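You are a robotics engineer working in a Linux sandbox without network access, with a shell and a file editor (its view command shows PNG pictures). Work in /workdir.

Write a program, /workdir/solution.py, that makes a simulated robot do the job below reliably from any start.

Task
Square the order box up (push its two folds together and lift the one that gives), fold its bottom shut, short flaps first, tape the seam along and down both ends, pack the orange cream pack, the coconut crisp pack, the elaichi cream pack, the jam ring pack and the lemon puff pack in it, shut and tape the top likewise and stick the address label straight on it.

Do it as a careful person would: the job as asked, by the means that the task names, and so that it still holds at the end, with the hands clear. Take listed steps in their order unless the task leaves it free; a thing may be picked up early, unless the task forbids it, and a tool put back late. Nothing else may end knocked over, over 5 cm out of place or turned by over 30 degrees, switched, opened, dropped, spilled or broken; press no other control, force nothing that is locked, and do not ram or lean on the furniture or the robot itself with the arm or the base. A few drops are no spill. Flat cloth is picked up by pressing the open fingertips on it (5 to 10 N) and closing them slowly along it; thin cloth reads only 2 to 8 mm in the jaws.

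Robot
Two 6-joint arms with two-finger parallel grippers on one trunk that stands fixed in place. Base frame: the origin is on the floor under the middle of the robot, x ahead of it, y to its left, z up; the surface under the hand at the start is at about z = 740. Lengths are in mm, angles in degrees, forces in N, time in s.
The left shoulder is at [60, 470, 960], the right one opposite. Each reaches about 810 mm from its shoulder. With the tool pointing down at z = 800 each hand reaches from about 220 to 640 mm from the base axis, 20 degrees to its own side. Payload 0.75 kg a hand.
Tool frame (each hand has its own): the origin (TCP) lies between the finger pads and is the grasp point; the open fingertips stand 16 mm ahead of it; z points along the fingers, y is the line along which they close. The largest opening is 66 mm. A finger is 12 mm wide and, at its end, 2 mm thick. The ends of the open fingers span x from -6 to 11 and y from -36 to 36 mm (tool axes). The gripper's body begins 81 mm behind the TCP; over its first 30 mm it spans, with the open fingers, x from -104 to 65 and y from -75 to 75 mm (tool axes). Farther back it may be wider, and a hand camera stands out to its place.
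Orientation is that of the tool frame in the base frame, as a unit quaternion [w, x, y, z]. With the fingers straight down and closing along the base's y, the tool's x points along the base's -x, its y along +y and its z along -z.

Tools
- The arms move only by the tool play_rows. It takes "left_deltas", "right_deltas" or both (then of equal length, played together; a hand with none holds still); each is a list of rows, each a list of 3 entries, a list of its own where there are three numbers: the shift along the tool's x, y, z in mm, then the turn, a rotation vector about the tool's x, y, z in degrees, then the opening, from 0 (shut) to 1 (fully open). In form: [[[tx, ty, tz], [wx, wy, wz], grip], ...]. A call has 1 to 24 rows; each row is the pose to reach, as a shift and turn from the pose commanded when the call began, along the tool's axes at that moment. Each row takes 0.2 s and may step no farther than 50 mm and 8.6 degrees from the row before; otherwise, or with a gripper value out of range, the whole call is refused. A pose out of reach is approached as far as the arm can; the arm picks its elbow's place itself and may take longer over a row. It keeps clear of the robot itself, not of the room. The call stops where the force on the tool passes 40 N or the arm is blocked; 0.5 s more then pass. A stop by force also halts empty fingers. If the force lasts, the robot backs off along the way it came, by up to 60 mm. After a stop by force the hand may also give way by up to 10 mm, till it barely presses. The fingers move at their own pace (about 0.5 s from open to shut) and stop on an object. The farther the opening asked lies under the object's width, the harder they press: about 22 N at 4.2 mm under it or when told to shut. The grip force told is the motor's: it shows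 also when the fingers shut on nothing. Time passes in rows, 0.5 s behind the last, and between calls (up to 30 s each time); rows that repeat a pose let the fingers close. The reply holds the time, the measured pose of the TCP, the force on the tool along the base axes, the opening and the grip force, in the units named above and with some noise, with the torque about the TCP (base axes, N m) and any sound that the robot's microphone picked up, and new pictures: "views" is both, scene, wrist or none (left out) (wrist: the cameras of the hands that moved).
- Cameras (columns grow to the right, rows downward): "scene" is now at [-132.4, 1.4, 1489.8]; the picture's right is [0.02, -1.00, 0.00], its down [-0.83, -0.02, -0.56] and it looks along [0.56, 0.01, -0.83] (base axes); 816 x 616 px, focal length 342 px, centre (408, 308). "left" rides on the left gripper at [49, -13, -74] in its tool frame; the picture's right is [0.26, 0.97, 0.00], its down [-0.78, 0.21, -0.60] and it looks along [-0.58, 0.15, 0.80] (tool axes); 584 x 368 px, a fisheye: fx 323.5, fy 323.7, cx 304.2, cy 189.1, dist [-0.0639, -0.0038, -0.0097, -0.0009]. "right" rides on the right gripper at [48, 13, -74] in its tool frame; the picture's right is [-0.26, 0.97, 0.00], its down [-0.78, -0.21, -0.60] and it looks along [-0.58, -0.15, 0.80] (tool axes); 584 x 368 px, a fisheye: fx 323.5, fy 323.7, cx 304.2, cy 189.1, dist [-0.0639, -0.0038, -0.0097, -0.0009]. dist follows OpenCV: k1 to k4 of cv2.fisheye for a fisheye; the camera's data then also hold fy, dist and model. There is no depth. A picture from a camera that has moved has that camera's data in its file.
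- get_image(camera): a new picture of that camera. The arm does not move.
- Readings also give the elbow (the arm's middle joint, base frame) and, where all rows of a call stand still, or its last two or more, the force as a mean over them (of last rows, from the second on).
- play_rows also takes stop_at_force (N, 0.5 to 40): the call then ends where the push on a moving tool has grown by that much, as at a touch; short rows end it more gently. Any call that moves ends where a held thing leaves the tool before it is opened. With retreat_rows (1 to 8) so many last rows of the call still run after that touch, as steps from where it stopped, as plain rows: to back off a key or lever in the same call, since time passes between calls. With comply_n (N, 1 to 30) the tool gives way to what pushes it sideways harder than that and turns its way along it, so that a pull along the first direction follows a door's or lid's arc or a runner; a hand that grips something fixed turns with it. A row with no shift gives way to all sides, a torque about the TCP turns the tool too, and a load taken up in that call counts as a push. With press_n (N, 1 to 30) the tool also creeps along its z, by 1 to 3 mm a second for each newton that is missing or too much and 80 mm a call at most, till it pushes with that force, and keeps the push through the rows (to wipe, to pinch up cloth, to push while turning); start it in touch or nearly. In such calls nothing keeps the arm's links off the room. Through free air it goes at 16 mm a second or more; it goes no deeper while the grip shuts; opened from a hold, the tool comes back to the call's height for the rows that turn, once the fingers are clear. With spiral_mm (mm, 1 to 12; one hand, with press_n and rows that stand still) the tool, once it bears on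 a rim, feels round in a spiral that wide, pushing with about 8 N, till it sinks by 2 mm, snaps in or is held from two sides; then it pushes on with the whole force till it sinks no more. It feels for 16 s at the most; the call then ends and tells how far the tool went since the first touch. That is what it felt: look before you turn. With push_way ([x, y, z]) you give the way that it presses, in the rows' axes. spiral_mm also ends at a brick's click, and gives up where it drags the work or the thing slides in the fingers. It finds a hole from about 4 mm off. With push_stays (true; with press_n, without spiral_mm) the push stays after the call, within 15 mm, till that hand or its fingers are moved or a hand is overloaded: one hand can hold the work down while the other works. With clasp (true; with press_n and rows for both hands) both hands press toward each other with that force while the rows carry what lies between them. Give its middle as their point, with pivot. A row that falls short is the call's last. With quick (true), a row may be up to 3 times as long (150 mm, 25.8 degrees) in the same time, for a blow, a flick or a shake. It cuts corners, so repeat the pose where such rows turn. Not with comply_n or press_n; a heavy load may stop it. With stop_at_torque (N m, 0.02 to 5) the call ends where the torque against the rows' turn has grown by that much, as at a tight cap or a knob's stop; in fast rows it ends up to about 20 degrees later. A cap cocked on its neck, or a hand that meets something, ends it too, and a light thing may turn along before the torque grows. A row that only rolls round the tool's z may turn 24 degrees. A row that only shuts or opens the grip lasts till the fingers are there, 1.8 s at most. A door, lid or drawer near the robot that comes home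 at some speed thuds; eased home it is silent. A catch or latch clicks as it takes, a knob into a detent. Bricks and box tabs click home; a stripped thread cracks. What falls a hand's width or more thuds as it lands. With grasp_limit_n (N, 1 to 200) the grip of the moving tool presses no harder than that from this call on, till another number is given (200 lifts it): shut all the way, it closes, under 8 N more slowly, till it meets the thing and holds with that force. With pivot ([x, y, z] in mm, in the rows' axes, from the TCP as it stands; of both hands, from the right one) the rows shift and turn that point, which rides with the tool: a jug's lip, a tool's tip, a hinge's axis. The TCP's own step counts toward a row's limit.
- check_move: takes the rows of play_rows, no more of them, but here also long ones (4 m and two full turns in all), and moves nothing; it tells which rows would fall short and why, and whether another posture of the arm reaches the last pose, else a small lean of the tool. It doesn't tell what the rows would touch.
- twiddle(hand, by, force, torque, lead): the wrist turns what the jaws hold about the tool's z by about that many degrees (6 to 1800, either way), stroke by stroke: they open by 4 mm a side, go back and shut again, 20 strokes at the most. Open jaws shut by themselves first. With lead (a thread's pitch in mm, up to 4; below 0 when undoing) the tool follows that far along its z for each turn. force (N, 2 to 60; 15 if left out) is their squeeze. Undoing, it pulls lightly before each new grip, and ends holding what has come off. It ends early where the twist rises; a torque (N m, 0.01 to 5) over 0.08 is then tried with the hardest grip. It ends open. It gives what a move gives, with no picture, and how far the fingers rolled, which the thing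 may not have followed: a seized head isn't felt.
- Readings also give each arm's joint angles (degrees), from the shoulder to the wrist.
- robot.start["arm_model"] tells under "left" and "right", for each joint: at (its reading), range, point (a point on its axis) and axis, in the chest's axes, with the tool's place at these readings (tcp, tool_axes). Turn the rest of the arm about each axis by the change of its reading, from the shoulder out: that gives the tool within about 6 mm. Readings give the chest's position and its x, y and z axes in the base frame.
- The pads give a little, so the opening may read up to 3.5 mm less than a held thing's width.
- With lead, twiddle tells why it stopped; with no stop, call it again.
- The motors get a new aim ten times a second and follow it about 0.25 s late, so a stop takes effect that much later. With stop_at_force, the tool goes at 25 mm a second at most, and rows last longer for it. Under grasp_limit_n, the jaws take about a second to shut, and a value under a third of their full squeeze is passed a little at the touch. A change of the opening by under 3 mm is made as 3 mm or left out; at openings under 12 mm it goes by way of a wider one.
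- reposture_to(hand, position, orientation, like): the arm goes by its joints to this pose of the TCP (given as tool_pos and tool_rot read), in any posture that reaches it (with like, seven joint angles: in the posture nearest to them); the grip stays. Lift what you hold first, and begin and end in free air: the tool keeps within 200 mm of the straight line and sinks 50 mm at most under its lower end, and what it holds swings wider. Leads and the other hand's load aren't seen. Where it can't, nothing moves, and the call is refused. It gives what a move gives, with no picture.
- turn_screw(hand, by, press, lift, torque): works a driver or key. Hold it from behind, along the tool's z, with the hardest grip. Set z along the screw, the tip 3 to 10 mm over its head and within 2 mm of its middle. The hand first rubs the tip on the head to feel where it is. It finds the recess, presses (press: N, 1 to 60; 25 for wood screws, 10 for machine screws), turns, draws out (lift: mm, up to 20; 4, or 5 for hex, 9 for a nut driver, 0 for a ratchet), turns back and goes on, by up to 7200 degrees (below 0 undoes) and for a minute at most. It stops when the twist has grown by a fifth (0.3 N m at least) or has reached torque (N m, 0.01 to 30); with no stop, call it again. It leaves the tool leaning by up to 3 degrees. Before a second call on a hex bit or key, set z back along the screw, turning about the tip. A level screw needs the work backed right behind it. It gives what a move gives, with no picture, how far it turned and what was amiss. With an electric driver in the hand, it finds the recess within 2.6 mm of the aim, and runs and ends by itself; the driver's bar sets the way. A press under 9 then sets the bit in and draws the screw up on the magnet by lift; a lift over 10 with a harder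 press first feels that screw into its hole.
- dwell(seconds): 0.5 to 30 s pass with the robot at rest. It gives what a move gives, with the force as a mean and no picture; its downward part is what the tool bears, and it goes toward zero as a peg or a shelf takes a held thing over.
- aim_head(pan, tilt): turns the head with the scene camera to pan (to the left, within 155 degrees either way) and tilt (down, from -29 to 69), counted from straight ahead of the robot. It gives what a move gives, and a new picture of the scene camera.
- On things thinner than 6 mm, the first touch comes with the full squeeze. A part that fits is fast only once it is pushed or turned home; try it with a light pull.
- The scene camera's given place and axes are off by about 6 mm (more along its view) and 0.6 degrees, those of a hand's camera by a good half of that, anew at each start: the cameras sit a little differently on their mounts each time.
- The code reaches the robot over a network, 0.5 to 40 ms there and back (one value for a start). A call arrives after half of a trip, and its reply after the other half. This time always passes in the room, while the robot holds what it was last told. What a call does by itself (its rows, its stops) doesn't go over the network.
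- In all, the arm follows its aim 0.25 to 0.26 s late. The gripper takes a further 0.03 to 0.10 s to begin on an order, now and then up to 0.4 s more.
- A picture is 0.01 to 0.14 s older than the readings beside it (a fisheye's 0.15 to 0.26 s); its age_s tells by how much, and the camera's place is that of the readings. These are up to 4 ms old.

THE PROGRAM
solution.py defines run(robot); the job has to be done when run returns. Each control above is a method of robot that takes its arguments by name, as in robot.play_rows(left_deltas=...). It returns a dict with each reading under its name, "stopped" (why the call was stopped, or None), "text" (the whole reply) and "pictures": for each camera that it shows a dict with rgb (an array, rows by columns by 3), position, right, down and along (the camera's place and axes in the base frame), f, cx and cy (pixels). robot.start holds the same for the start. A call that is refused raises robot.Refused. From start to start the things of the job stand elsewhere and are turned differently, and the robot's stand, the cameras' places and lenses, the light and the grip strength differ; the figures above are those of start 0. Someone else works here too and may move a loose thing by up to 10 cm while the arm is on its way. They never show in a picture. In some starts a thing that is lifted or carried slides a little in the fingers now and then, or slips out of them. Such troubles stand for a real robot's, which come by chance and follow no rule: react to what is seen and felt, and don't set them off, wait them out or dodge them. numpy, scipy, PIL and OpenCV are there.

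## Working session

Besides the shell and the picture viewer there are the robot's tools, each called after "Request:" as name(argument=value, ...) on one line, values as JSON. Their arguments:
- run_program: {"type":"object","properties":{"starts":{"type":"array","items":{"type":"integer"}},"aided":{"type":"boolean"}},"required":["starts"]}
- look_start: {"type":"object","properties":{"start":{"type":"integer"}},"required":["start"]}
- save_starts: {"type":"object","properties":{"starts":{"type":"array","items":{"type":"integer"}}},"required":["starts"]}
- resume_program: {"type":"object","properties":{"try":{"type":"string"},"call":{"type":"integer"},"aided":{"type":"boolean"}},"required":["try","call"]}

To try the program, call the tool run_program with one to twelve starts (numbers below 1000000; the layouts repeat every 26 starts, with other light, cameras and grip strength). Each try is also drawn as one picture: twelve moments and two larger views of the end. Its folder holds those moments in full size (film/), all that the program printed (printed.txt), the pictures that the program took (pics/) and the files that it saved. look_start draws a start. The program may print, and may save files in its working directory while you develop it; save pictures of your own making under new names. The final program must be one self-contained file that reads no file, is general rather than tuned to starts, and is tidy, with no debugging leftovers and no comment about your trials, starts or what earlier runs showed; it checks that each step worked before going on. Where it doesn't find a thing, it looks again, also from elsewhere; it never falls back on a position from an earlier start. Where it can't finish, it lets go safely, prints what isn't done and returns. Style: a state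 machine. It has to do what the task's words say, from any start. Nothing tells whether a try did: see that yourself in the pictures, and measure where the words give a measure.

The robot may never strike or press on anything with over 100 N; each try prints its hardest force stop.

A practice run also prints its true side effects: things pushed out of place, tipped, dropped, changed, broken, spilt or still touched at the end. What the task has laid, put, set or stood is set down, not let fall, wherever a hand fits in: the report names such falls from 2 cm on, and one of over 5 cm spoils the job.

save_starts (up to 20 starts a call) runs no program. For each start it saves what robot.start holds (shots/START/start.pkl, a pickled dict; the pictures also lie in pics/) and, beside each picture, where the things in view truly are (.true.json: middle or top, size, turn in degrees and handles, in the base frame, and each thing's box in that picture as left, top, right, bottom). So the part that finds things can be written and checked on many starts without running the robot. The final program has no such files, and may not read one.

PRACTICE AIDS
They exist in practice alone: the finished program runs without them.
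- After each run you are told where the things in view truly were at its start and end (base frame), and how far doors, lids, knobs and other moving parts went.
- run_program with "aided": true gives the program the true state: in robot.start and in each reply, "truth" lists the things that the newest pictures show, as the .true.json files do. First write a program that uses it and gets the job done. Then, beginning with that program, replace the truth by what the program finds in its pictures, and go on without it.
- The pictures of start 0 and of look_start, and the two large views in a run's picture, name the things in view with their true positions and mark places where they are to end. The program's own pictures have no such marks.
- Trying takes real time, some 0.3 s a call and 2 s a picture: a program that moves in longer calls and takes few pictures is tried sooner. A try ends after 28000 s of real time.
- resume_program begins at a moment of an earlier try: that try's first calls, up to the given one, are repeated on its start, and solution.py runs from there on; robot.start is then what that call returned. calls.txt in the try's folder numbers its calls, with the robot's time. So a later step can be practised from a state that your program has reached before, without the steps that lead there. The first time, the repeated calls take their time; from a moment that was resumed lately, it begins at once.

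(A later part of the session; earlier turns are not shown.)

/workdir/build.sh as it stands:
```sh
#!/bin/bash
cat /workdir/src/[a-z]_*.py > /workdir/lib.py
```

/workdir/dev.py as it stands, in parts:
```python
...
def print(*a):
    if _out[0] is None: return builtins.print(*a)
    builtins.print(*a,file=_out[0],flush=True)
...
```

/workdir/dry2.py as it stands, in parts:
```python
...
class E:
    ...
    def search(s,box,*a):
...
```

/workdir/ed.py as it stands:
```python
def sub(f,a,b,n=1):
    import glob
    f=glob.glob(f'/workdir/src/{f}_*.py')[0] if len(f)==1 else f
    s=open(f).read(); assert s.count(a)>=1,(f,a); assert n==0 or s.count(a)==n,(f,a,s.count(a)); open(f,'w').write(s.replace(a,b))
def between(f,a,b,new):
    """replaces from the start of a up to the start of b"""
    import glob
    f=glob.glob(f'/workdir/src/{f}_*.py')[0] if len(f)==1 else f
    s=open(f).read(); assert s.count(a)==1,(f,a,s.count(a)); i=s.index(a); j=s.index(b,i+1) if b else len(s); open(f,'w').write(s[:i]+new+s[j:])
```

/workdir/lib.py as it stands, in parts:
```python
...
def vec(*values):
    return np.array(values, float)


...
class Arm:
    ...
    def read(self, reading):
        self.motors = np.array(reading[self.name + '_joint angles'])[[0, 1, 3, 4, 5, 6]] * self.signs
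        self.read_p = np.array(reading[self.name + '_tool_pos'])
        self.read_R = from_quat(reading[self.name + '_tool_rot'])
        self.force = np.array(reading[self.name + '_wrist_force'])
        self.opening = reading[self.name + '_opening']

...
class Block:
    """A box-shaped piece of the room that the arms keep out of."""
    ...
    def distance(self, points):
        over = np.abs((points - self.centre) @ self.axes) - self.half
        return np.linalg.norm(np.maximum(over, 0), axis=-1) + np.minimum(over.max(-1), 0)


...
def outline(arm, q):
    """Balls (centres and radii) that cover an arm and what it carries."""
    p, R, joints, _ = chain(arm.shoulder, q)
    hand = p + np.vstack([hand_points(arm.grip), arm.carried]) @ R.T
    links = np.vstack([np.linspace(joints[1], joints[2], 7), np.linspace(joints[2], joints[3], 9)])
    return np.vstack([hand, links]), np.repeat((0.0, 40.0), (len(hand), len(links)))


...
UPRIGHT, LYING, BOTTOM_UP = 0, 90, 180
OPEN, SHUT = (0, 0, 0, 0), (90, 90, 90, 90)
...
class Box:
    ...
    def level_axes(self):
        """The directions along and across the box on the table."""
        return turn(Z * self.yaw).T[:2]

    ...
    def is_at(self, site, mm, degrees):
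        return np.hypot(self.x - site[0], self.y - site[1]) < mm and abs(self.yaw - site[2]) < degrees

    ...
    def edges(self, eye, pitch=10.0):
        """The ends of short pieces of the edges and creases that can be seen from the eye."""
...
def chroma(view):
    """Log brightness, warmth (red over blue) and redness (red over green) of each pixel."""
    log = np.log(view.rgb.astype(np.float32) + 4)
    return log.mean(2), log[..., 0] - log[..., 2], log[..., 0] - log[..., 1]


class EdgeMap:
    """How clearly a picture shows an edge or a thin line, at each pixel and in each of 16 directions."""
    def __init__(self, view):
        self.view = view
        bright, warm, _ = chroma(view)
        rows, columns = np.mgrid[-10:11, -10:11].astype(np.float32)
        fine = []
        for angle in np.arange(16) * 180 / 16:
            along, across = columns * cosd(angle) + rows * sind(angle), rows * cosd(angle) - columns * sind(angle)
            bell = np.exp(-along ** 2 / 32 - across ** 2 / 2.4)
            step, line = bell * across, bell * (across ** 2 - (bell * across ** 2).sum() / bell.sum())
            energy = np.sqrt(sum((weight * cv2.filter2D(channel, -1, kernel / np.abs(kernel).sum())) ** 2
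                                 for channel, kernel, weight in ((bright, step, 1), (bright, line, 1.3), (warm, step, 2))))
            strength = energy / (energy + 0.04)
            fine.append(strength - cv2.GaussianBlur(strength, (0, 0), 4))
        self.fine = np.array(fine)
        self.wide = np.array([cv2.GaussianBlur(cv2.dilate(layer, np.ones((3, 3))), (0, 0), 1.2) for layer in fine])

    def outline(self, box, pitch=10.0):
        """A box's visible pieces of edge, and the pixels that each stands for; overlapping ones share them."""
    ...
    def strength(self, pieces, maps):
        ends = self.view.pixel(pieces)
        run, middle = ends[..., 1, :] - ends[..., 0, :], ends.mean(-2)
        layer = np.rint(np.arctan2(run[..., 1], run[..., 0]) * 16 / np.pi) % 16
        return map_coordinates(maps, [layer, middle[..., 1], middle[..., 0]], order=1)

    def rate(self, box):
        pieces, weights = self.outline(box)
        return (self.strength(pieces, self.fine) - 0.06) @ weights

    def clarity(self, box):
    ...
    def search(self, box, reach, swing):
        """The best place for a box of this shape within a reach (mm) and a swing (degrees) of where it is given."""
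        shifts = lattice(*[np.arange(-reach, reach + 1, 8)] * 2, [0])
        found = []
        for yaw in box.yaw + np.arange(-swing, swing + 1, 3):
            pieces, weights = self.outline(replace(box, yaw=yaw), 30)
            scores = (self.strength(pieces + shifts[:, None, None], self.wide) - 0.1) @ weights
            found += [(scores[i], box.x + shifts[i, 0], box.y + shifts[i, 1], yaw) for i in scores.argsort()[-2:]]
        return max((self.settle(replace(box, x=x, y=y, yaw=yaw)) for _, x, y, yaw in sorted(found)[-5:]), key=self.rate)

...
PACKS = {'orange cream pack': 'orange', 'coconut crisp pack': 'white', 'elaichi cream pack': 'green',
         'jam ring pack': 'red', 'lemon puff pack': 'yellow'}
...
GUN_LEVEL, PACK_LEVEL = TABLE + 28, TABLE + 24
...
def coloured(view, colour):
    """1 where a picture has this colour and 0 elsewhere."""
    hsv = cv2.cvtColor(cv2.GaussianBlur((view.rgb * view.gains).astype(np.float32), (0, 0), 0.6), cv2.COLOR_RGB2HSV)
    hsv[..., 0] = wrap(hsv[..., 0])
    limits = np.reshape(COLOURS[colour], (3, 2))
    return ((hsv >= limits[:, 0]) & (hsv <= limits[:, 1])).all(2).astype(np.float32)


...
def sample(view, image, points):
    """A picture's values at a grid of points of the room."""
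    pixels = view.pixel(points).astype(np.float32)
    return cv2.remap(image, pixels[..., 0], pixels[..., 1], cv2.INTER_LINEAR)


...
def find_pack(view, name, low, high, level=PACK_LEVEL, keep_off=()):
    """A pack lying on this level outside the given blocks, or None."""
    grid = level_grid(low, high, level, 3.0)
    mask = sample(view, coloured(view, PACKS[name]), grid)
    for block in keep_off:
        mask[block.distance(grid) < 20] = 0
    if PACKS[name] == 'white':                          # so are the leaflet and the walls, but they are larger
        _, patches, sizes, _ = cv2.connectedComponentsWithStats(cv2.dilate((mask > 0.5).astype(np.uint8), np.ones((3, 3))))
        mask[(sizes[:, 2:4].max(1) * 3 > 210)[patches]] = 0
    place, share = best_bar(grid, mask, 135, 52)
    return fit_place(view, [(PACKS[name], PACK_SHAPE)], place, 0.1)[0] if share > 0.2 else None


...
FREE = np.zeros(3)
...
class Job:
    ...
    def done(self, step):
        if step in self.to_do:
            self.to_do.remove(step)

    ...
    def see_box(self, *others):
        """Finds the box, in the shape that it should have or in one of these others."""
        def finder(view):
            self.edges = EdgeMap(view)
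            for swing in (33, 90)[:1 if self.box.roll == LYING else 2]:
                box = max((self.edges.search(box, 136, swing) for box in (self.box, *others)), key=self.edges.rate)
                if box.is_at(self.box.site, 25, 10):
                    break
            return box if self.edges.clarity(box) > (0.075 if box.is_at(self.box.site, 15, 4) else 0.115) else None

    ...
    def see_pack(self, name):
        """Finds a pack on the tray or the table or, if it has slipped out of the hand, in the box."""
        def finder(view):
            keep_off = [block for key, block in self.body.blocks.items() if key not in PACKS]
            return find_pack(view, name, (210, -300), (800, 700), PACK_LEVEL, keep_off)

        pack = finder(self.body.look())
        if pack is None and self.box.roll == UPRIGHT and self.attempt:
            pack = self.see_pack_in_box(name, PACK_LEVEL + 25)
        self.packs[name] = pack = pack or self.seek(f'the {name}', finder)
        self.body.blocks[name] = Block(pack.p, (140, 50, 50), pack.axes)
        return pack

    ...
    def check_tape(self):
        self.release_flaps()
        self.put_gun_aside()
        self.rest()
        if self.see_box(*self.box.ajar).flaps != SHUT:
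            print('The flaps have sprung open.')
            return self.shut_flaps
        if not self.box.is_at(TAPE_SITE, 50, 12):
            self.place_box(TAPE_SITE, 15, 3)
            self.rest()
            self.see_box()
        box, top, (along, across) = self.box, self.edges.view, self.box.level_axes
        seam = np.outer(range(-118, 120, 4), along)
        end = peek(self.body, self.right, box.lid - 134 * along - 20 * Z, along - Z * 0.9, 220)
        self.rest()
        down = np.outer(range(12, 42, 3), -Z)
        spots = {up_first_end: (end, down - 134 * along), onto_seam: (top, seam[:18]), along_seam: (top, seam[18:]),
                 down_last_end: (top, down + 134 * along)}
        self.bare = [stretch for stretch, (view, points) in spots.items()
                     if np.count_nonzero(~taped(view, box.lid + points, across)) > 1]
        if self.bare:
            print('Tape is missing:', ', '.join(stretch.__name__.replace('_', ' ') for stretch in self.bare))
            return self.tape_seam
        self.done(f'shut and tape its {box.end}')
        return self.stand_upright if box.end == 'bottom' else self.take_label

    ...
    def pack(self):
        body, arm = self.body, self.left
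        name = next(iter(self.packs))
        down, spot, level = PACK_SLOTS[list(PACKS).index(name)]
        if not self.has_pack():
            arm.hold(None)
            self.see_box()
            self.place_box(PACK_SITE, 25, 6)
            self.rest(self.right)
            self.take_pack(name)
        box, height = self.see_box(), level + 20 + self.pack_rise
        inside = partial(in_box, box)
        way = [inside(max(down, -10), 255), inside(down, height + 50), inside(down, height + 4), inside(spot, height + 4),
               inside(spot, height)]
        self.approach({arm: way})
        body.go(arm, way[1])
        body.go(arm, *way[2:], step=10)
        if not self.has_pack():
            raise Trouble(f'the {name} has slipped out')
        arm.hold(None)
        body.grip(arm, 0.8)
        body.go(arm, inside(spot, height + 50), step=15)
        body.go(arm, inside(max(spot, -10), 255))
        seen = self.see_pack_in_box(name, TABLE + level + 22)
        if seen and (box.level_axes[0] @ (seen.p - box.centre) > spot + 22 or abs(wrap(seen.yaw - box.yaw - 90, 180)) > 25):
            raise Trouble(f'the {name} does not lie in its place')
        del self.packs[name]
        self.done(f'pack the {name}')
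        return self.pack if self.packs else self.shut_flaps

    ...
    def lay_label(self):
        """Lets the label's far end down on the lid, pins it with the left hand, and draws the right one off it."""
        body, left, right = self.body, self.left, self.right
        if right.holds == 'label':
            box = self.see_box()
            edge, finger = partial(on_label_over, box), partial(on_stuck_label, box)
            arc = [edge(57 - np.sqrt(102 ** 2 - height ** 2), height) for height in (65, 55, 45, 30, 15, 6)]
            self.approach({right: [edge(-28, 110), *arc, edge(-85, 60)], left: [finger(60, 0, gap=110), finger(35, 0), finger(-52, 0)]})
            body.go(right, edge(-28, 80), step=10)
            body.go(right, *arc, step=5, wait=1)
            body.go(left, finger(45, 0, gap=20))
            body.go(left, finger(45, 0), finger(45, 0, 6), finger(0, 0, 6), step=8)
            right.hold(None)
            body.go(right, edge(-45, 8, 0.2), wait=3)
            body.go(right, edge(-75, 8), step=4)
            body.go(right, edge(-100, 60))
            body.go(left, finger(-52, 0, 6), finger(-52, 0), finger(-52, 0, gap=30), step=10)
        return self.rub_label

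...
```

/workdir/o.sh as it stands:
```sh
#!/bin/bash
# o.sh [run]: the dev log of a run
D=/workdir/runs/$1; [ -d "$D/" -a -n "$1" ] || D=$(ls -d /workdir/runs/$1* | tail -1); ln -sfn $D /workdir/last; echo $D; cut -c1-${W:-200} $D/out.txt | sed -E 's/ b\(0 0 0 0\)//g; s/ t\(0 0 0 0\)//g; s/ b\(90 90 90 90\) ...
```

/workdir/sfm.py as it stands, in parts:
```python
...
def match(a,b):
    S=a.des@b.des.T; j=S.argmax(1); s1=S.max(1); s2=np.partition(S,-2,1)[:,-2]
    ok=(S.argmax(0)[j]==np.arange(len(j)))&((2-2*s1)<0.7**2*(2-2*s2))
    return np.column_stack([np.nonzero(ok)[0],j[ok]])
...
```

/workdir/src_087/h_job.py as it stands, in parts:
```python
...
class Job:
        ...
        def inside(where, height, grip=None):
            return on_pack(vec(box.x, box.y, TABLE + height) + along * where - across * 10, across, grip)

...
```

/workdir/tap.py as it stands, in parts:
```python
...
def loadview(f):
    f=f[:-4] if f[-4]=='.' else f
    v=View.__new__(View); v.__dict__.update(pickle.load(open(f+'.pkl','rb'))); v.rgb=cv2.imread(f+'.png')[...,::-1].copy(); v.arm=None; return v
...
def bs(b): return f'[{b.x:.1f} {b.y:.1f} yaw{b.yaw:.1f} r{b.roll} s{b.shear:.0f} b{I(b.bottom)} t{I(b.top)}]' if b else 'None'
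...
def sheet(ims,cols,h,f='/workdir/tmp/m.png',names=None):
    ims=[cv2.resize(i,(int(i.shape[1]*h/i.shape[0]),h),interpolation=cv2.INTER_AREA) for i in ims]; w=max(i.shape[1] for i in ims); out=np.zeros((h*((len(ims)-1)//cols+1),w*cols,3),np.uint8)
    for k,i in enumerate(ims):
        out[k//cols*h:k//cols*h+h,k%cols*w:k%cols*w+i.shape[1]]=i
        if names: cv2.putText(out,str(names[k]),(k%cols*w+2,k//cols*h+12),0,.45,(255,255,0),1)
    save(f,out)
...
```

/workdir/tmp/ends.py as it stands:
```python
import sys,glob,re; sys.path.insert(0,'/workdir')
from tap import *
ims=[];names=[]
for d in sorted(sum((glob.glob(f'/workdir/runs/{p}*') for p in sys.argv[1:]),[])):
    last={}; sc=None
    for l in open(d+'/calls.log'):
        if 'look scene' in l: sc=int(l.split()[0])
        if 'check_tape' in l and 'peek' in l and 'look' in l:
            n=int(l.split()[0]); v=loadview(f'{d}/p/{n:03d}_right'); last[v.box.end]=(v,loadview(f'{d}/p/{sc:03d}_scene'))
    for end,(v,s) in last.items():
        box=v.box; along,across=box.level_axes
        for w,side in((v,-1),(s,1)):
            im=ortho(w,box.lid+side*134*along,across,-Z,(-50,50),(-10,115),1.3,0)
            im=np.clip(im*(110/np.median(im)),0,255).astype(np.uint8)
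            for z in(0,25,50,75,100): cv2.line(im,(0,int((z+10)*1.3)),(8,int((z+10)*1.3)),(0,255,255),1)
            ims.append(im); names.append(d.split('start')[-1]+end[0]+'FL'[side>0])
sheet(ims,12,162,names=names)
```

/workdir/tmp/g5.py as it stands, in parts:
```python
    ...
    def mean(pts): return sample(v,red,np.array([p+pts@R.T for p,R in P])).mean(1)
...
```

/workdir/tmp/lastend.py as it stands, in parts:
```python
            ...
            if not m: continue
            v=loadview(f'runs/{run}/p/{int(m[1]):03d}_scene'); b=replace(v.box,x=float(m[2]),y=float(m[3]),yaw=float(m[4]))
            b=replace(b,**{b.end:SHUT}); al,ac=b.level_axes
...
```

View /workdir/tmp/m.png

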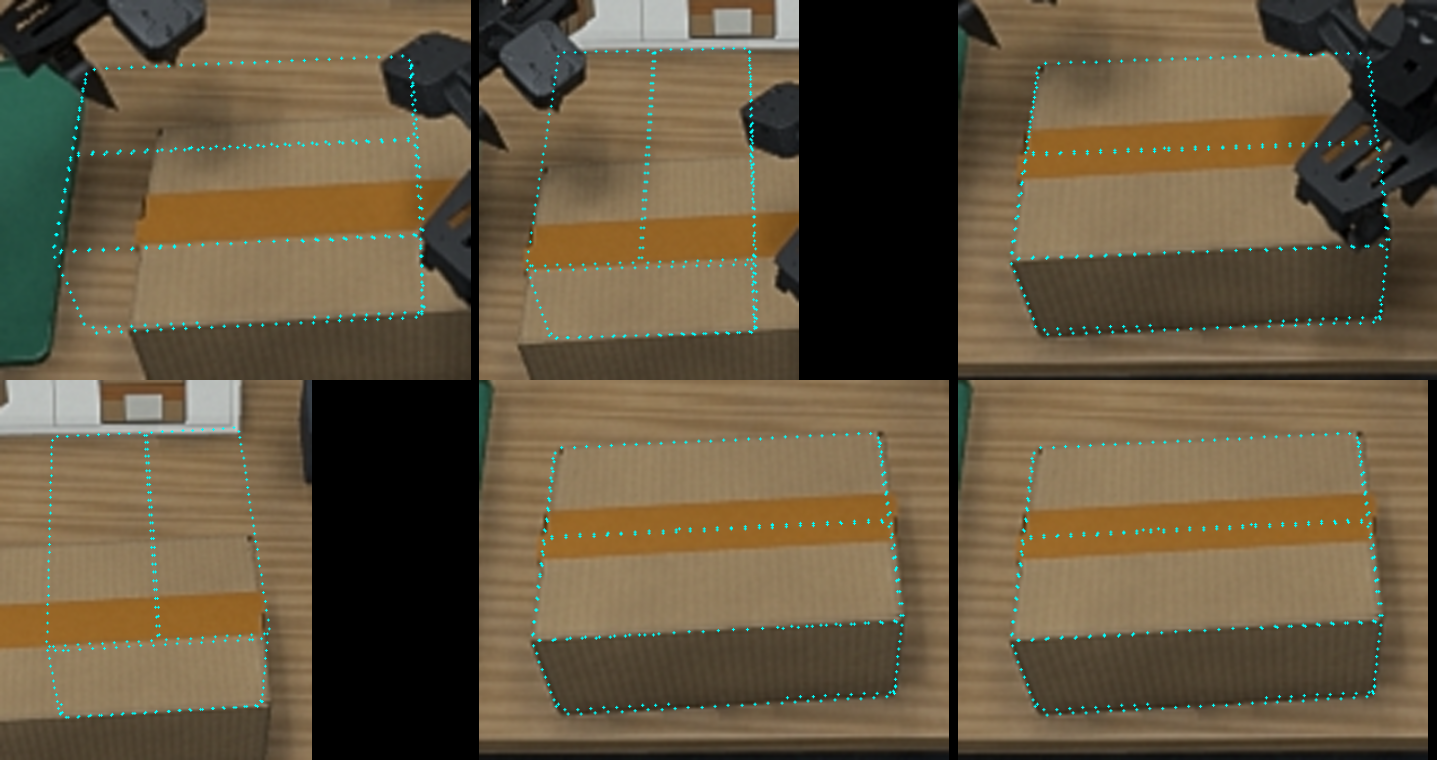

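```bash
cd /workdir; cat > tmp/e1.py <<'E'
import sys; sys.path.insert(0,'/workdir')
from ed import *
sub('e',"""        self.view = view
        bright, warm, _ = chroma(view)
""","""        self.view, self.tape = view, coloured(view, 'tape')
        bright, warm, _ = chroma(view)
""")
sub('e',"""    def rate(self, box):
        pieces, weights = self.outline(box)
        return (self.strength(pieces, self.fine) - 0.06) @ weights
""","""    def tape_bonus(self, box, shifts):
        \"\"\"For each shift of a shut box, what it gains by having tape on most of its seam.\"\"\"
        seams = box.lid + shifts[:, None] + np.outer(range(-120, 121, 10), box.level_axes[0])
        return 100 * np.maximum(sample(self.view, self.tape, seams).mean(1) - 0.55, 0) * (box.flaps == SHUT)

    def rate(self, box):
        pieces, weights = self.outline(box)
        return (self.strength(pieces, self.fine) - 0.06) @ weights + self.tape_bonus(box, FREE[None])[0]
""")
sub('e',"""            scores = (self.strength(pieces + shifts[:, None, None], self.wide) - 0.1) @ weights
""","""            scores = (self.strength(pieces + shifts[:, None, None], self.wide) - 0.1) @ weights
            scores += self.tape_bonus(replace(box, yaw=yaw), shifts)
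""")
sub('h',"""            for swing in (33, 90)[:1 if self.box.roll == LYING else 2]:
                box = max((self.edges.search(box, 136, swing) for box in (self.box, *others)), key=self.edges.rate)
""","""            for yaw, swing in ((self.box.yaw, 33), (115, 90))[:1 if self.box.roll == LYING else 2]:
                box = max((self.edges.search(replace(box, yaw=yaw), 136, swing) for box in (self.box, *others)), key=rating)
""")
sub('h',"""        def finder(view):
            self.edges = EdgeMap(view)
""","""        def rating(box):
            return self.edges.rate(box)

        def finder(view):
            self.edges = EdgeMap(view)
""")
sub('h',"""        def rating(box):
            return self.edges.rate(box)

""","")
sub('h',"key=rating)","key=self.edges.rate)")
sub('f',"""    mask = sample(view, coloured(view, PACKS[name]), grid)
    for block in keep_off:
        mask[block.distance(grid) < 20] = 0
    if PACKS[name] == 'white':                          # so are the leaflet and the walls, but they are larger
        _, patches, sizes, _ = cv2.connectedComponentsWithStats(cv2.dilate((mask > 0.5).astype(np.uint8), np.ones((3, 3))))
        mask[(sizes[:, 2:4].max(1) * 3 > 210)[patches]] = 0
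""","""    mask = coloured(view, PACKS[name])
    if PACKS[name] == 'white':                          # so are the leaflet and the walls, but they are larger
        _, patches, sizes, _ = cv2.connectedComponentsWithStats(cv2.dilate(mask, np.ones((3, 3))).astype(np.uint8))
        largest = 220 * view.focal[0] / np.linalg.norm(grid.mean((0, 1)) - view.p)
        mask[(sizes[:, 2:4].max(1) > largest)[patches]] = 0
    mask = sample(view, mask, grid)
    for block in keep_off:
        mask[block.distance(grid) < 20] = 0
""")
sub('h',"""inside(down, height + 4), inside(spot, height + 4),""","""inside(down, height + 9), inside(spot, height + 9),""")
E
python tmp/e1.py; ./build.sh; cat > tmp/sh.py <<'E'
import sys; sys.path.insert(0,'/workdir')
from tap import *
import glob,re
tb=EdgeMap.tape_bonus
for f in sorted(glob.glob('runs/100_start*/out.txt')+glob.glob('runs/099_start*/out.txt'))[int(sys.argv[1])::2]:
    run=os.path.dirname(f); L=open(f).read().split('\n'); s=run[5:]; on=0; k=0
    for i,l in enumerate(L):
        if l.startswith('=='): on=any(w in l for w in('take_label','rub_label','stand_upright'))
        m=re.match(r'\s+(\d+) see_box \[(\S+) (\S+) yaw(\S+) r(\d+) .*T\[(\S+) (\S+) yaw(\S+)',l)
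        if not m or not on or k>4: continue
        v=loadview(f'{run}/p/{int(m[1]):03d}_scene')
        if v.box.flaps!=SHUT: continue
        k+=1; e=EdgeMap(v); true=e.search(replace(v.box,x=float(m[6]),y=float(m[7]),yaw=float(m[8])),16,3)
        b=e.search(replace(v.box,yaw=115),136,90); ok=b.is_at(true.site,6,2)
        s+=f' | {e.rate(true)-tb(e,true,FREE[None])[0]:.0f}+{tb(e,true,FREE[None])[0]:.0f}'+('' if ok else ' BAD'+bs(b)[:24]+f'{e.rate(b):.0f}')
    print(s)
E
python tmp/sh.py 0 > tmp/f0.txt & python tmp/sh.py 1 > tmp/f1.txt; wait; sort tmp/f0.txt tmp/f1.txt
```

```text
099_start0 | 98+45 | 83+45 | 46+32
099_start1 | 110+45 | 86+41 | 52+33
099_start10 | 130+45 | 121+41 | 97+45 | 65+33
099_start11 | 100+45 | 75+41 | 72+45 | 46+32
099_start12 | 120+45 | 105+41 | 59+34
099_start13 | 96+45 | 87+44 | 42+32
099_start19 | 61+45 | 53+45
099_start3 | 90+45 | 78+41 | 48+33
099_start4 | 120+45 | 87+37
099_start5 | 106+45 | 83+41
099_start6 | 99+45 | 83+41 | 44+28
099_start8 | 97+45 | 85+41 | 80+45 | 47+31
100_start106 | 90+45 | 75+41 | 64+45 | 36+28
100_start108 | 112+45 | 83+37 | 69+45 | 50+33
100_start109 | 113+45 | 97+41 | 87+45 | 57+33
100_start111 | 104+45 | 85+44 | 83+45 | 45+33
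100_start113 | 89+45 | 77+41 | 39+31
100_start115 | 115+45 | 101+41 | 79+45 | 58+33
100_start118 | 83+45 | 69+41 | 64+45 | 32+31
100_start119 | 84+45 | 62+41 | 64+45 | 42+29
100_start120 | 80+45 | 63+41 | 53+45
100_start121 | 97+45 | 73+41 | 41+29
100_start122 | 123+45 | 96+41 | 89+45 | 62+29
100_start123 | 77+45 | 62+41 | 54+45 | 40+30
```

```bash
cd /workdir; cat > tmp/pk.py <<'E'
import sys; sys.path.insert(0,'/workdir')
from tap import *
import glob,re
N='coconut crisp pack'
for f in sorted(glob.glob('runs/100_start*/out.txt')+glob.glob('runs/099_start*/out.txt')+glob.glob('runs/095_start*/out.txt'))[int(sys.argv[1])::2]:
    run=os.path.dirname(f); s=run[5:]; done=set(); L=open(f).read().split('\n'); label=None
    for l in L:
        m=re.match(r'\s+(\d+) find_label \((\S+) (\S+) (\S+)\)',l)
        if m and label is None: label=vec(*map(float,m.groups()[1:]))
        m=re.match(r'\s+(\d+) (see_pack coco|fit white|placed coco)',l)
        if not m or m[1] in done or len(done)>9: continue
        done.add(m[1]); fs=glob.glob(f'{run}/p/{int(m[1]):03d}_*.pkl')
        if not fs: continue
        v=loadview(fs[0]); T=v.truth.get(N)
        if not T: continue
        c=vec(*T['centre'])
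        if 'scene' in fs[0]:
            r=find_pack(v,N,(210,-300),(800,700),PACK_LEVEL,[v.box.block,Block(label+vec(14,0,-37),(145,110,76)),Block(label+vec(160,330,45),(180,480,240))]); s+=' S'
        else: r=find_pack(v,N,c-100,c+100,c[2]); s+=' w'
        s+=f'{np.linalg.norm(r.p-c):.0f}' if r else 'None'
    print(s)
E
python tmp/pk.py 0 > tmp/f0.txt & python tmp/pk.py 1 > tmp/f1.txt; wait; sort tmp/f0.txt tmp/f1.txt
```

```text
095_start0 S6 S6 w3 w2 S6 w2 w2 w2
095_start10 S6 S6 w0 w31
095_start11 S5 S5 w3 w42
095_start12 S4 S3 w2 w40
095_start13 S7 S7 w13 w17 S8 w12 w13 w43
095_start14 S9 S8 w6 w28
095_start15 S10 S10 w5 w46
095_start16 S7 S7 w3 w1
095_start17 S4 S3 w8 w24
095_start2 S3 S3 w7 w22
095_start4 S8 S10 w11 w31
095_start5 S8 S8 w4 w33
099_start0 S5 S5 w3 w1 w3
099_start1 S8 S7 w3 w38 w9 w7 S17 w4 w22 w8
099_start10 S7 S7 w2 w38 w5
099_start11 S6 S6 w2 w43 w1
099_start12 S5 S5 w1 w34 w3
099_start13 S9 S9 w12 w12 w9
099_start19 S8 S9 wNone S8 wNone wNone S8 wNone S8 wNone
099_start3 S12 S12 w7 w7 w8
099_start4 S9 S9 w13 w30 w8
099_start5 S7 S7 w5 w39 w6 w7 S17 w6 w4 w56
099_start6 S5 S5 w3 w35 w2
099_start8 S3 S3 w6 w5 w0
100_start106 S5 S4 w4 w44 w3
100_start108 S8 S9 w12 w15 S8 w12 w10 w36 w8
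100_start109 S5 S5 w1 w35 w1
100_start111 S10 S363 w5 w40 w3
100_start113 S8 S8 w1 w40 w4
100_start115 S6 S4 w4 w3 w3
100_start118 S7 S9 w10 w7 w5
100_start119 S10 S12 w5 w45 w6
100_start120 S6 S5 w3 w36 w1
100_start121 S3 S3 w5 w25 w6
100_start122 S14 S365 w10 w11 w5
100_start123 S8 S366 wNone S8 w1 w3 w48 w5
```

```bash
cd /workdir; cat > tmp/sh.py <<'E'
import sys; sys.path.insert(0,'/workdir')
from tap import *
import re
ims=[]
for s in (123,111):
    n=[int(l.split()[0]) for l in open(f'runs/100_start{s}/out.txt') if 'see_pack coco' in l][1]
    v=loadview(f'runs/100_start{s}/p/{n}_scene'); m=coloured(v,'white')
    _, patches, sizes, _ = cv2.connectedComponentsWithStats(cv2.dilate(m, np.ones((3, 3))).astype(np.uint8))
    print(220*v.focal[0]/np.linalg.norm(vec(505,200,764)-v.p), sorted(sizes[:,2:4].max(1))[-8:])
    col=np.random.default_rng(0).integers(60,255,(len(sizes),3)).astype(np.uint8); col[0]=0
    ims+=[v.rgb[130:380,200:520],col[patches][130:380,200:520]]
sheet(ims,4,330)
E
python tmp/sh.py
```

```text
67.89630332081231 [np.int32(62), np.int32(63), np.int32(66), np.int32(103), np.int32(184), np.int32(357), np.int32(441), np.int32(816)]
83.73407770764415 [np.int32(63), np.int32(75), np.int32(92), np.int32(96), np.int32(171), np.int32(184), np.int32(501), np.int32(816)]
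```

View /workdir/tmp/m.png

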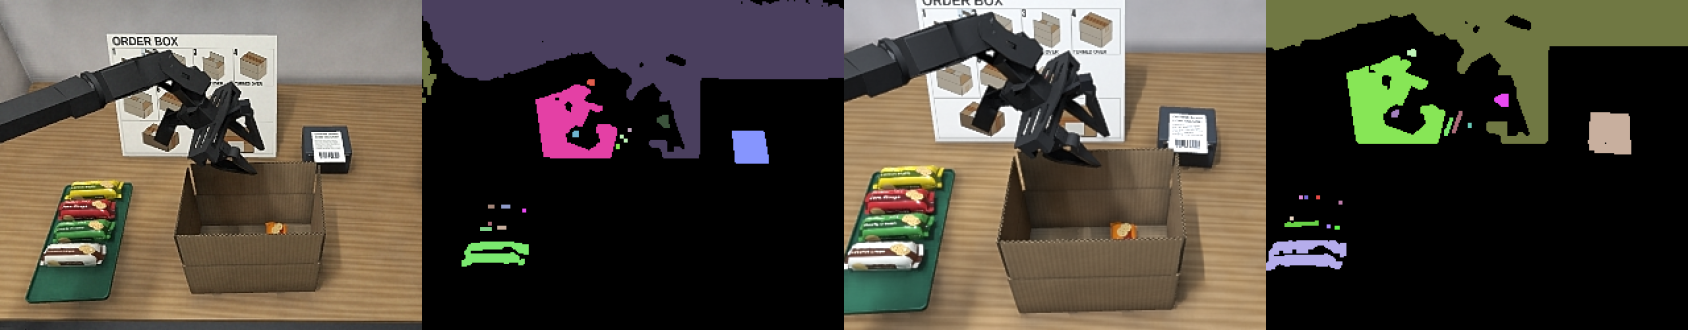

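```bash
cd /workdir; cat > tmp/e1.py <<'E'
import sys; sys.path.insert(0,'/workdir')
from ed import *
between('f',"    mask = coloured(view, PACKS[name])\n","    for block in keep_off:","    mask = sample(view, coloured(view, PACKS[name]), grid)\n")
sub('h',"(210, -300), (800, 700), PACK_LEVEL","(210, -300), (680, 700), PACK_LEVEL")
sub('h','"""Finds a pack on the tray or the table or, if it has slipped out of the hand, in the box."""','"""Finds a pack within reach on the tray or the table or, if it has slipped out of the hand, in the box."""')
E
python tmp/e1.py; ./build.sh; sed -n '/^def find_pack/,/^def taped/p' lib.py; sed -i 's/(800,700)/(680,700)/' tmp/pk.py; python tmp/pk.py 0 > tmp/f0.txt & python tmp/pk.py 1 > tmp/f1.txt; wait; cat tmp/f0.txt tmp/f1.txt | tr ' ' '\n' | grep "^S" | sort | uniq -c | tr '\n' ' '
```

```text
def find_pack(view, name, low, high, level=PACK_LEVEL, keep_off=()):
    """A pack lying on this level outside the given blocks, or None."""
    grid = level_grid(low, high, level, 3.0)
    mask = sample(view, coloured(view, PACKS[name]), grid)
    for block in keep_off:
        mask[block.distance(grid) < 20] = 0
    place, share = best_bar(grid, mask, 135, 52)
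    return fit_place(view, [(PACKS[name], PACK_SHAPE)], place, 0.1)[0] if share > 0.2 else None


def taped(view, spots, across):
      5 S10       3 S12       1 S13       1 S14       2 S17       8 S3       4 S4      12 S5       9 S6      10 S7      16 S8      10 S9 
```

```bash
cd /workdir; python tmp/ends.py 100 >/dev/null; W=160 N=999 ./o.sh 100_start113 | awk '/Tape is missing/{print prev3; print prev2; print prev1; print; c=0} {prev3=prev2; prev2=prev1; prev1=$0}'; grep -h "(148\|(180 " runs/100_start113/out.txt | cut -c1-170
```

```text
    828 roll_tape (-50 50 24) True rips 2 SNAPSNAPSNAP R(368 -124 1096) push(-1 -1 1) o22 TR(-20 2 45) box(366 -131 146)
== 833 check_tape try0 t=1300 real=1330 [366.0 -131.3 yaw145.5 r0 s92 B T]
    865 see_box [364.3 -129.1 yaw145.0 r0 s90 B T] c0.16 T[365.9 -131.4 yaw145.4 r0 s92 B T]
  !! 874 Tape is missing: down last end
    354 roll_tape (126 36 50) True rips 7  R(180 51 1126) lag(-7 3 -7) push(0 0 3) F(0 2 -6) o22 TR(139 1 25) box(385 -107 144)
    358 roll_tape (148 -5 68 -8) True rips 1  R(146 88 1040) lag(10 -6 1) push(3 -5 1) F(-5 8 -4) o22 TR(151 -7 -27) box(385 -107 144)
    364 roll_tape (180 5 58) True rips 2  R(120 94 1074) lag(-7 2 -8) push(0 0 2) F(0 2 -6) o23 TR(209 6 -25) box(385 -107 144)
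    817 roll_tape (148 -5 68 -8) True rips 0  R(125 58 947) lag(11 -9 -2) push(3 -3 2) F(-4 4 -4) o22 TR(150 -1 -27) box(366 -131 145)
    823 roll_tape (180 5 58) True rips 2 SNAPSNAP R(99 65 985) lag(-4 1 -8) push(0 -1 3) F(0 1 -7) o22 TR(204 2 -20) box(366 -131 145)
    957 roll_tape (148 5 68 -8) True rips 1  R(136 81 959) lag(10 -5 1) push(4 -5 0) F(-6 8 -4) o22 TR(147 -2 -1) box(376 -115 144)
    963 roll_tape (180 15 58) True rips 2  R(113 85 997) lag(-6 0 -6) push(1 1 2) F(-1 3 -6) o22 TR(205 6 -5) box(376 -115 144)
```

View /workdir/tmp/m.png

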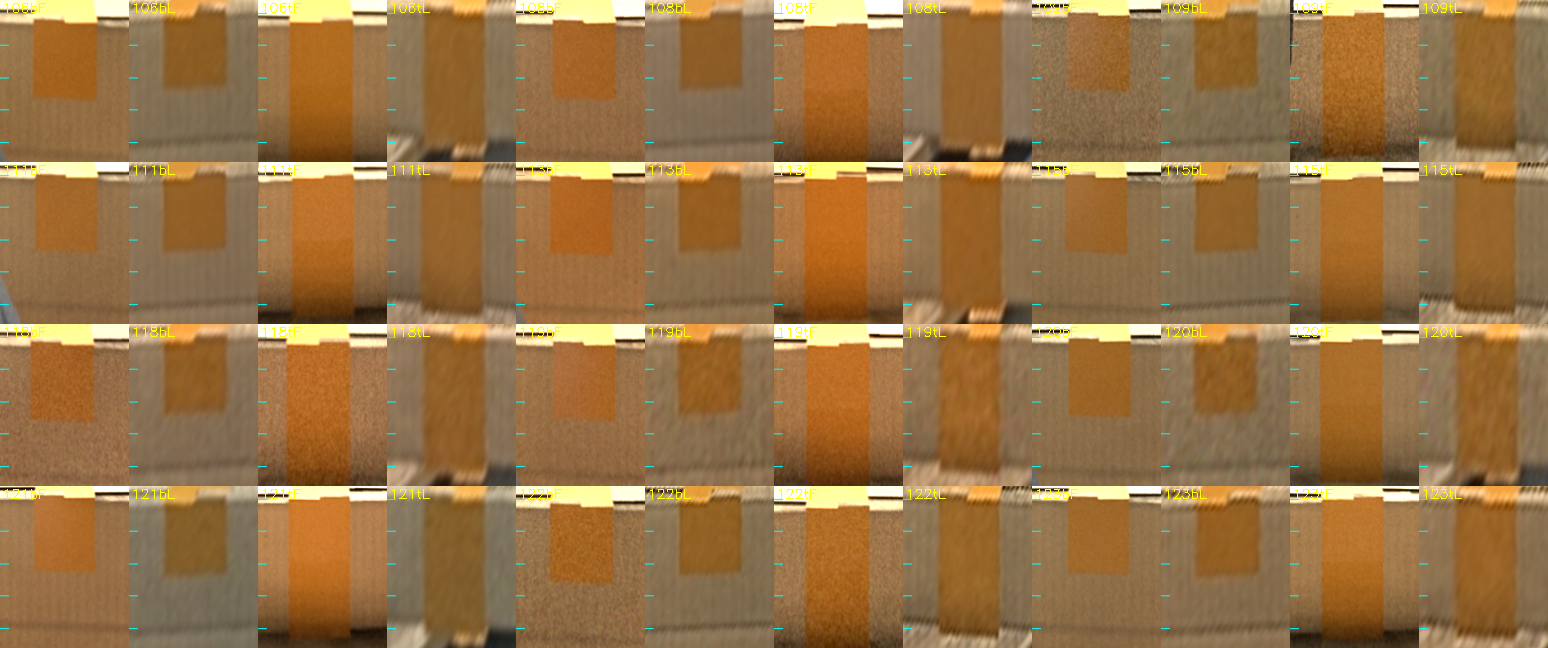

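```bash
cd /workdir; cat src/g_poses.py
```

```text
# ------------------------------------------------------------- hand poses
# A pose is (position, axes, grip, push). "Along" is the box's length, towards its left end.

FREE = np.zeros(3)
HEEL, TOE = vec(-4, 0, 17), vec(8, 0, 17)               # the two corners of the fingertips
PAD = vec(2, 0, 17)


def lean(side, angle):
    """The way of fingers that point down from a hand leaning over to one side."""
    return -Z * cosd(angle) - unit(side) * sind(angle)


def touch(point, R, contact, grip=None, push=FREE):
    """The pose that puts a point of the tool at a place."""
    return point - R @ contact, R, grip, push


def raised(pose, shift):
    return pose[0] + shift, pose[1], pose[2], FREE


def sweep(pose, keys, count=5):
    """Poses along straight stretches between lists of a pose function's arguments."""
    return [pose(*values) for one, other in zip(keys, keys[1:]) for values in np.linspace(one, other, count + 1)[1:]]


def on_folds(box, shear, force=0.0, gap=0.0):
    """The left fingertips standing on the table at one fold of the flat box, the right pushing and lifting the other."""
    along, across = box.level_axes
    fold, tilt = vec(box.x, box.y, TABLE) + 130 * along, np.interp(shear, (50, 90), (12, 46))
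    chord = -along * (260 + 180 * cosd(shear)) + Z * 176 * (sind(shear) - sind(2))
    out, rise = along * (4 * sind(shear) + gap), Z * np.interp(shear, (20, 70), (4, -5))
    return (touch(fold + out + along * 12 * cosd(tilt), frame(lean(along, tilt), across), HEEL, 0.8,
                  along * (unit(chord) @ along) * force - Z * min(force, 3)),
            touch(fold + chord - out - 8 * along + rise, frame(-Z, -across), TIP * Z, 0.8, -unit(chord) * force))


def on_ridge(box, shear, force=0.0, gap=0.0, lift=0.0):
    """The right hand astride the upper right edge of the lying box: one fingertip on top, the other against the wall."""
    along = box.level_axes[0]
    ridge = vec(box.x, box.y, TABLE + 8) - along * (134 + 180 * cosd(shear)) + Z * 180 * sind(shear)
    inset = 48 - 22 * np.tan(np.radians(max(shear, 58) - 90))
    return touch(ridge + along * (inset - gap) + Z * lift, frame(lean(-along, 25), along), PAD + 26.5 * Y, 0.8,
                 along * min(force, 2.5) * (shear < 105) - Z * force)


def on_flat(box, shear, force=0.0, lift=0.0):
    """Both hands pressing the lying box flat, to slide it."""
    along, top = box.level_axes[0], vec(box.x, box.y, TABLE + 7 + 180 * sind(shear) + lift)
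    return [touch(top + along * spot, turn(Z * (box.yaw + twist)) @ frame(lean(X, 10), Y), HEEL, 0.8, -Z * force)
            for twist, spot in ((-45, 70), (180, -50 - 180 * cosd(shear)))]


def on_corners(box, force=0.0, gap=0.0, lift=0.0):
    """Both hands astride opposite upright edges of the shut box, to slide it."""
    along, across = box.level_axes
    corner, out = along * 134 - across * 94, unit(along - across)
    return [touch(box.lid + side * (corner + out * gap) + Z * lift, frame(lean(side * Y - X / 2, 8), np.cross(side * out, Z)),
                  vec(13, 0, -8), 0.8, -side * out * force) for side in (1, -1)]


def on_flap_tops(box, grip, lift=0.0):
    """Both hands pinching the upright short flaps from above."""
    along, angles = box.level_axes[0], box.flaps[1::2]
    return [(box.centre + side * along * (132 - 76 * sind(angle)) + Z * (49 + 76 * cosd(angle) + lift),
             frame(lean(side * Y - X, max(6, lift / 3)), along), grip, FREE) for side, angle in zip((1, -1), angles)]


def on_ends(middle, yaw, roll, dip, force=0.0, gap=0.0):
    """Both hands clasping the end walls: the left with shut fingers as a pivot, the right with open ones."""
    along, across, _ = turn(Z * yaw).T
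    return [touch(middle + side * along * (133 + gap),
                  turn(across * -side * dip) @ turn(along * roll) @ frame(-side * along, side * across), PAD,
                  float(side < 0), -side * along * force) for side in (1, -1)]


def on_short_flap(box, side, angle, force=0.0, radius=58.0, gap=0.0):
    """A hand folding the short flap at one end; it can bend the flap on into the box."""
    along, across = box.level_axes
    end = side * along
    normal = end * cosd(angle) + Z * sind(angle)
    early = np.clip(1 - angle / 60, 0, 1)
    way = lean(end, 15 + 15 * early) if side > 0 else lean(end * (1 - 0.7 * early) + across * early, 15 + 10 * early)
    point = box.centre + end * 130 + Z * 49 + radius * (Z * cosd(angle) - end * sind(angle)) + normal * (4 + gap)
    return touch(point, frame(way, side * across), TOE + (PAD - TOE) * np.clip((angle - 65) / 25, 0, 1), 0.5, -normal * force)


def pinning_short_flap(box, angle, force=0.0, radius=58.0, gap=0.0):
    """The right hand folding its short flap with shut fingers, which leave room for the front flap."""
    along, across = box.level_axes
    normal = -along * cosd(angle) + Z * sind(angle)
    point = (box.centre - along * 130 + Z * 49 + radius * (Z * cosd(angle) + along * sind(angle)) + normal * (4 + gap)
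             + across * 25 * angle / 90)
    return touch(point, frame(lean(-along, 30 + angle / 9), along), vec(2, 0, 17), 0, -normal * force)


def on_long_flap(box, side, angle, force=0.0, shift=0.0, gap=0.0):
    """The left (side -1) or right (side 1) hand folding a long flap; the left ends astride the seam."""
    along, across = box.level_axes
    normal = side * across * cosd(angle) + Z * sind(angle)
    spot = 45 + shift - side * np.interp(angle, (20, 45, 70, 85), (12, 20, 28, 30))
    if side < 0:
        tilt = np.interp(angle, (0, 20, 45, 70, 85, 90), (0, 5, 20, 20, 12, 0))
        R = turn(along * tilt) @ turn(Z * (min(box.yaw, 130) - 25)) @ frame(lean(X, 35 - angle / 4.5), Y)
        contact = TOE + (HEEL - TOE) * np.clip(angle / 60, 0, 1) - 24 * Y
    else:
        R = frame(lean(across - along * 0.6, 45), along)
        contact = min((HEEL, TOE), key=lambda corner: normal @ R @ corner)
    point = (box.centre + along * spot + side * across * 90 + Z * 53
             + 70 * (Z * cosd(angle) - side * across * sind(angle)) + normal * (4 + gap))
    return touch(point, R, contact, 0.72 * (side < 0), -normal * force)


def on_long_flaps(box, *values):
    return [on_long_flap(box, side, *values) for side in (-1, 1)]


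def beside_seam(box, force=0.0, gap=0.0):
    """The left hand holding the box by the far edge of its upper face."""
    along, across = box.level_axes
    R = frame(lean(along / 2 - across, 18), along + across / 2)
    return touch(box.lid + along * 75 - across * 80 + Z * (2 + gap), R, HEEL, 0.1, -Z * force)


def on_handle(gun):
    """The grasp of the gun's handle, aslant so that its end comes to rest against the hand."""
    ahead, aside, _ = gun.axes.T
    return gun.p - gun.axes @ GUN_GRASP - 3 * ahead, frame(lean(-ahead, GUN_SLANT), aside)


def gun_in_hand(slant, *shift):
    """The held gun's position and axes in the tool frame, from its seat: its slant and its shift along its own axes."""
    axes = turn(Y * (slant + 180))
    return axes @ (GUN_GRASP + shift), axes


@dataclass(frozen=True)
class Pinch:
    """A hold from above on a spot of the gun, which can swing in it. The tool's y is to the gun's left (side 1) or right."""
    spot: np.ndarray
    yaw: float
    side: int
    slant: float
    tilt: float

    def at(self, point):
        ahead, left, _ = turn(Z * self.yaw).T
        return touch(point, turn(ahead * self.tilt) @ frame(lean(-ahead, self.slant), self.side * left), PINCH)[:2]

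    def towards(self, other, part):
        return replace(self, **{name: getattr(self, name) * (1 - part) + getattr(other, name) * part for name in ('yaw', 'slant', 'tilt')})


def on_roll(arm, point, force=0.0):
    """Fingertips pressing on the roll of the lying gun, from a hand that leans back the more the farther away it is."""
    outwards = (point - arm.shoulder) * (1, 1, 0)
    way = lean(-outwards, np.interp(np.linalg.norm(outwards), (560, 750), (12, 48)))
    return touch(point, frame(way, np.cross(Z, outwards)), TOE, 0.3, -Z * force)


def on_pack(point, way, grip=None, tilt=0.0):
    """The grasp of a pack whose length lies this way."""
    return touch(point, turn(way * tilt) @ frame(lean(way, 20), np.cross(way, Z)), PACK_GRASP, grip)


def round_pack(point, way, tilt):
    """The way to that grasp and on: where the camera sees the pack, over it, round it, and three steps of lifting it."""
    poses = [on_pack(point + turn(way * tilt) @ shift, way, None, tilt) for shift in (Z * 107 + way * 60, Z * 42, FREE, Z * 30, Z * 70)]
    return poses + [on_pack(vec(min(point[0], 520), point[1], PACK_LEVEL + 228), way, None, tilt / 2)]


def in_box(box, spot, height):
    """The grasp of a pack that lies across the open box; the hand only just fits between the long walls."""
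    along, across = box.level_axes
    return on_pack(vec(box.x, box.y, TABLE + height) + along * spot - across * 10, across)


def on_label(point, way, dip, grip=None):
    """The grasp of the label's edge, with one finger above it and one below."""
    return touch(point, frame(way * cosd(dip) - Z * sind(dip), Z), TIP * Z, grip)


def on_label_over(box, spot, height, grip=None):
    """The same grasp over the label's place on the lid."""
    along, across = box.level_axes
    return on_label(box.lid + along * spot + across * LABEL_OFF_SEAM + Z * height, along, 30, grip)


def on_stuck_label(box, spot, aside, force=0.0, gap=0.0):
    """Fingertips on the label's place, leaning so far that they slide."""
    along, across = box.level_axes
    point = box.lid + along * spot + across * (LABEL_OFF_SEAM + aside) + Z * gap
    return touch(point, frame(lean(along, 28), across), HEEL, 0.3, -Z * force)


LABEL_OFF_SEAM = -46.0
GUN_GRASP, GUN_SLANT, GUN_SEAT = vec(54, 17.3, 10), 30.0, vec(33, 0, 0, 0)
PINCH_SPOTS = [vec(spot, *HANDLE[1:]) for spot in (-125, -100, -65)]
PINCH, PACK_GRASP = vec(2, 0, 9), vec(2, 0, 13)
```

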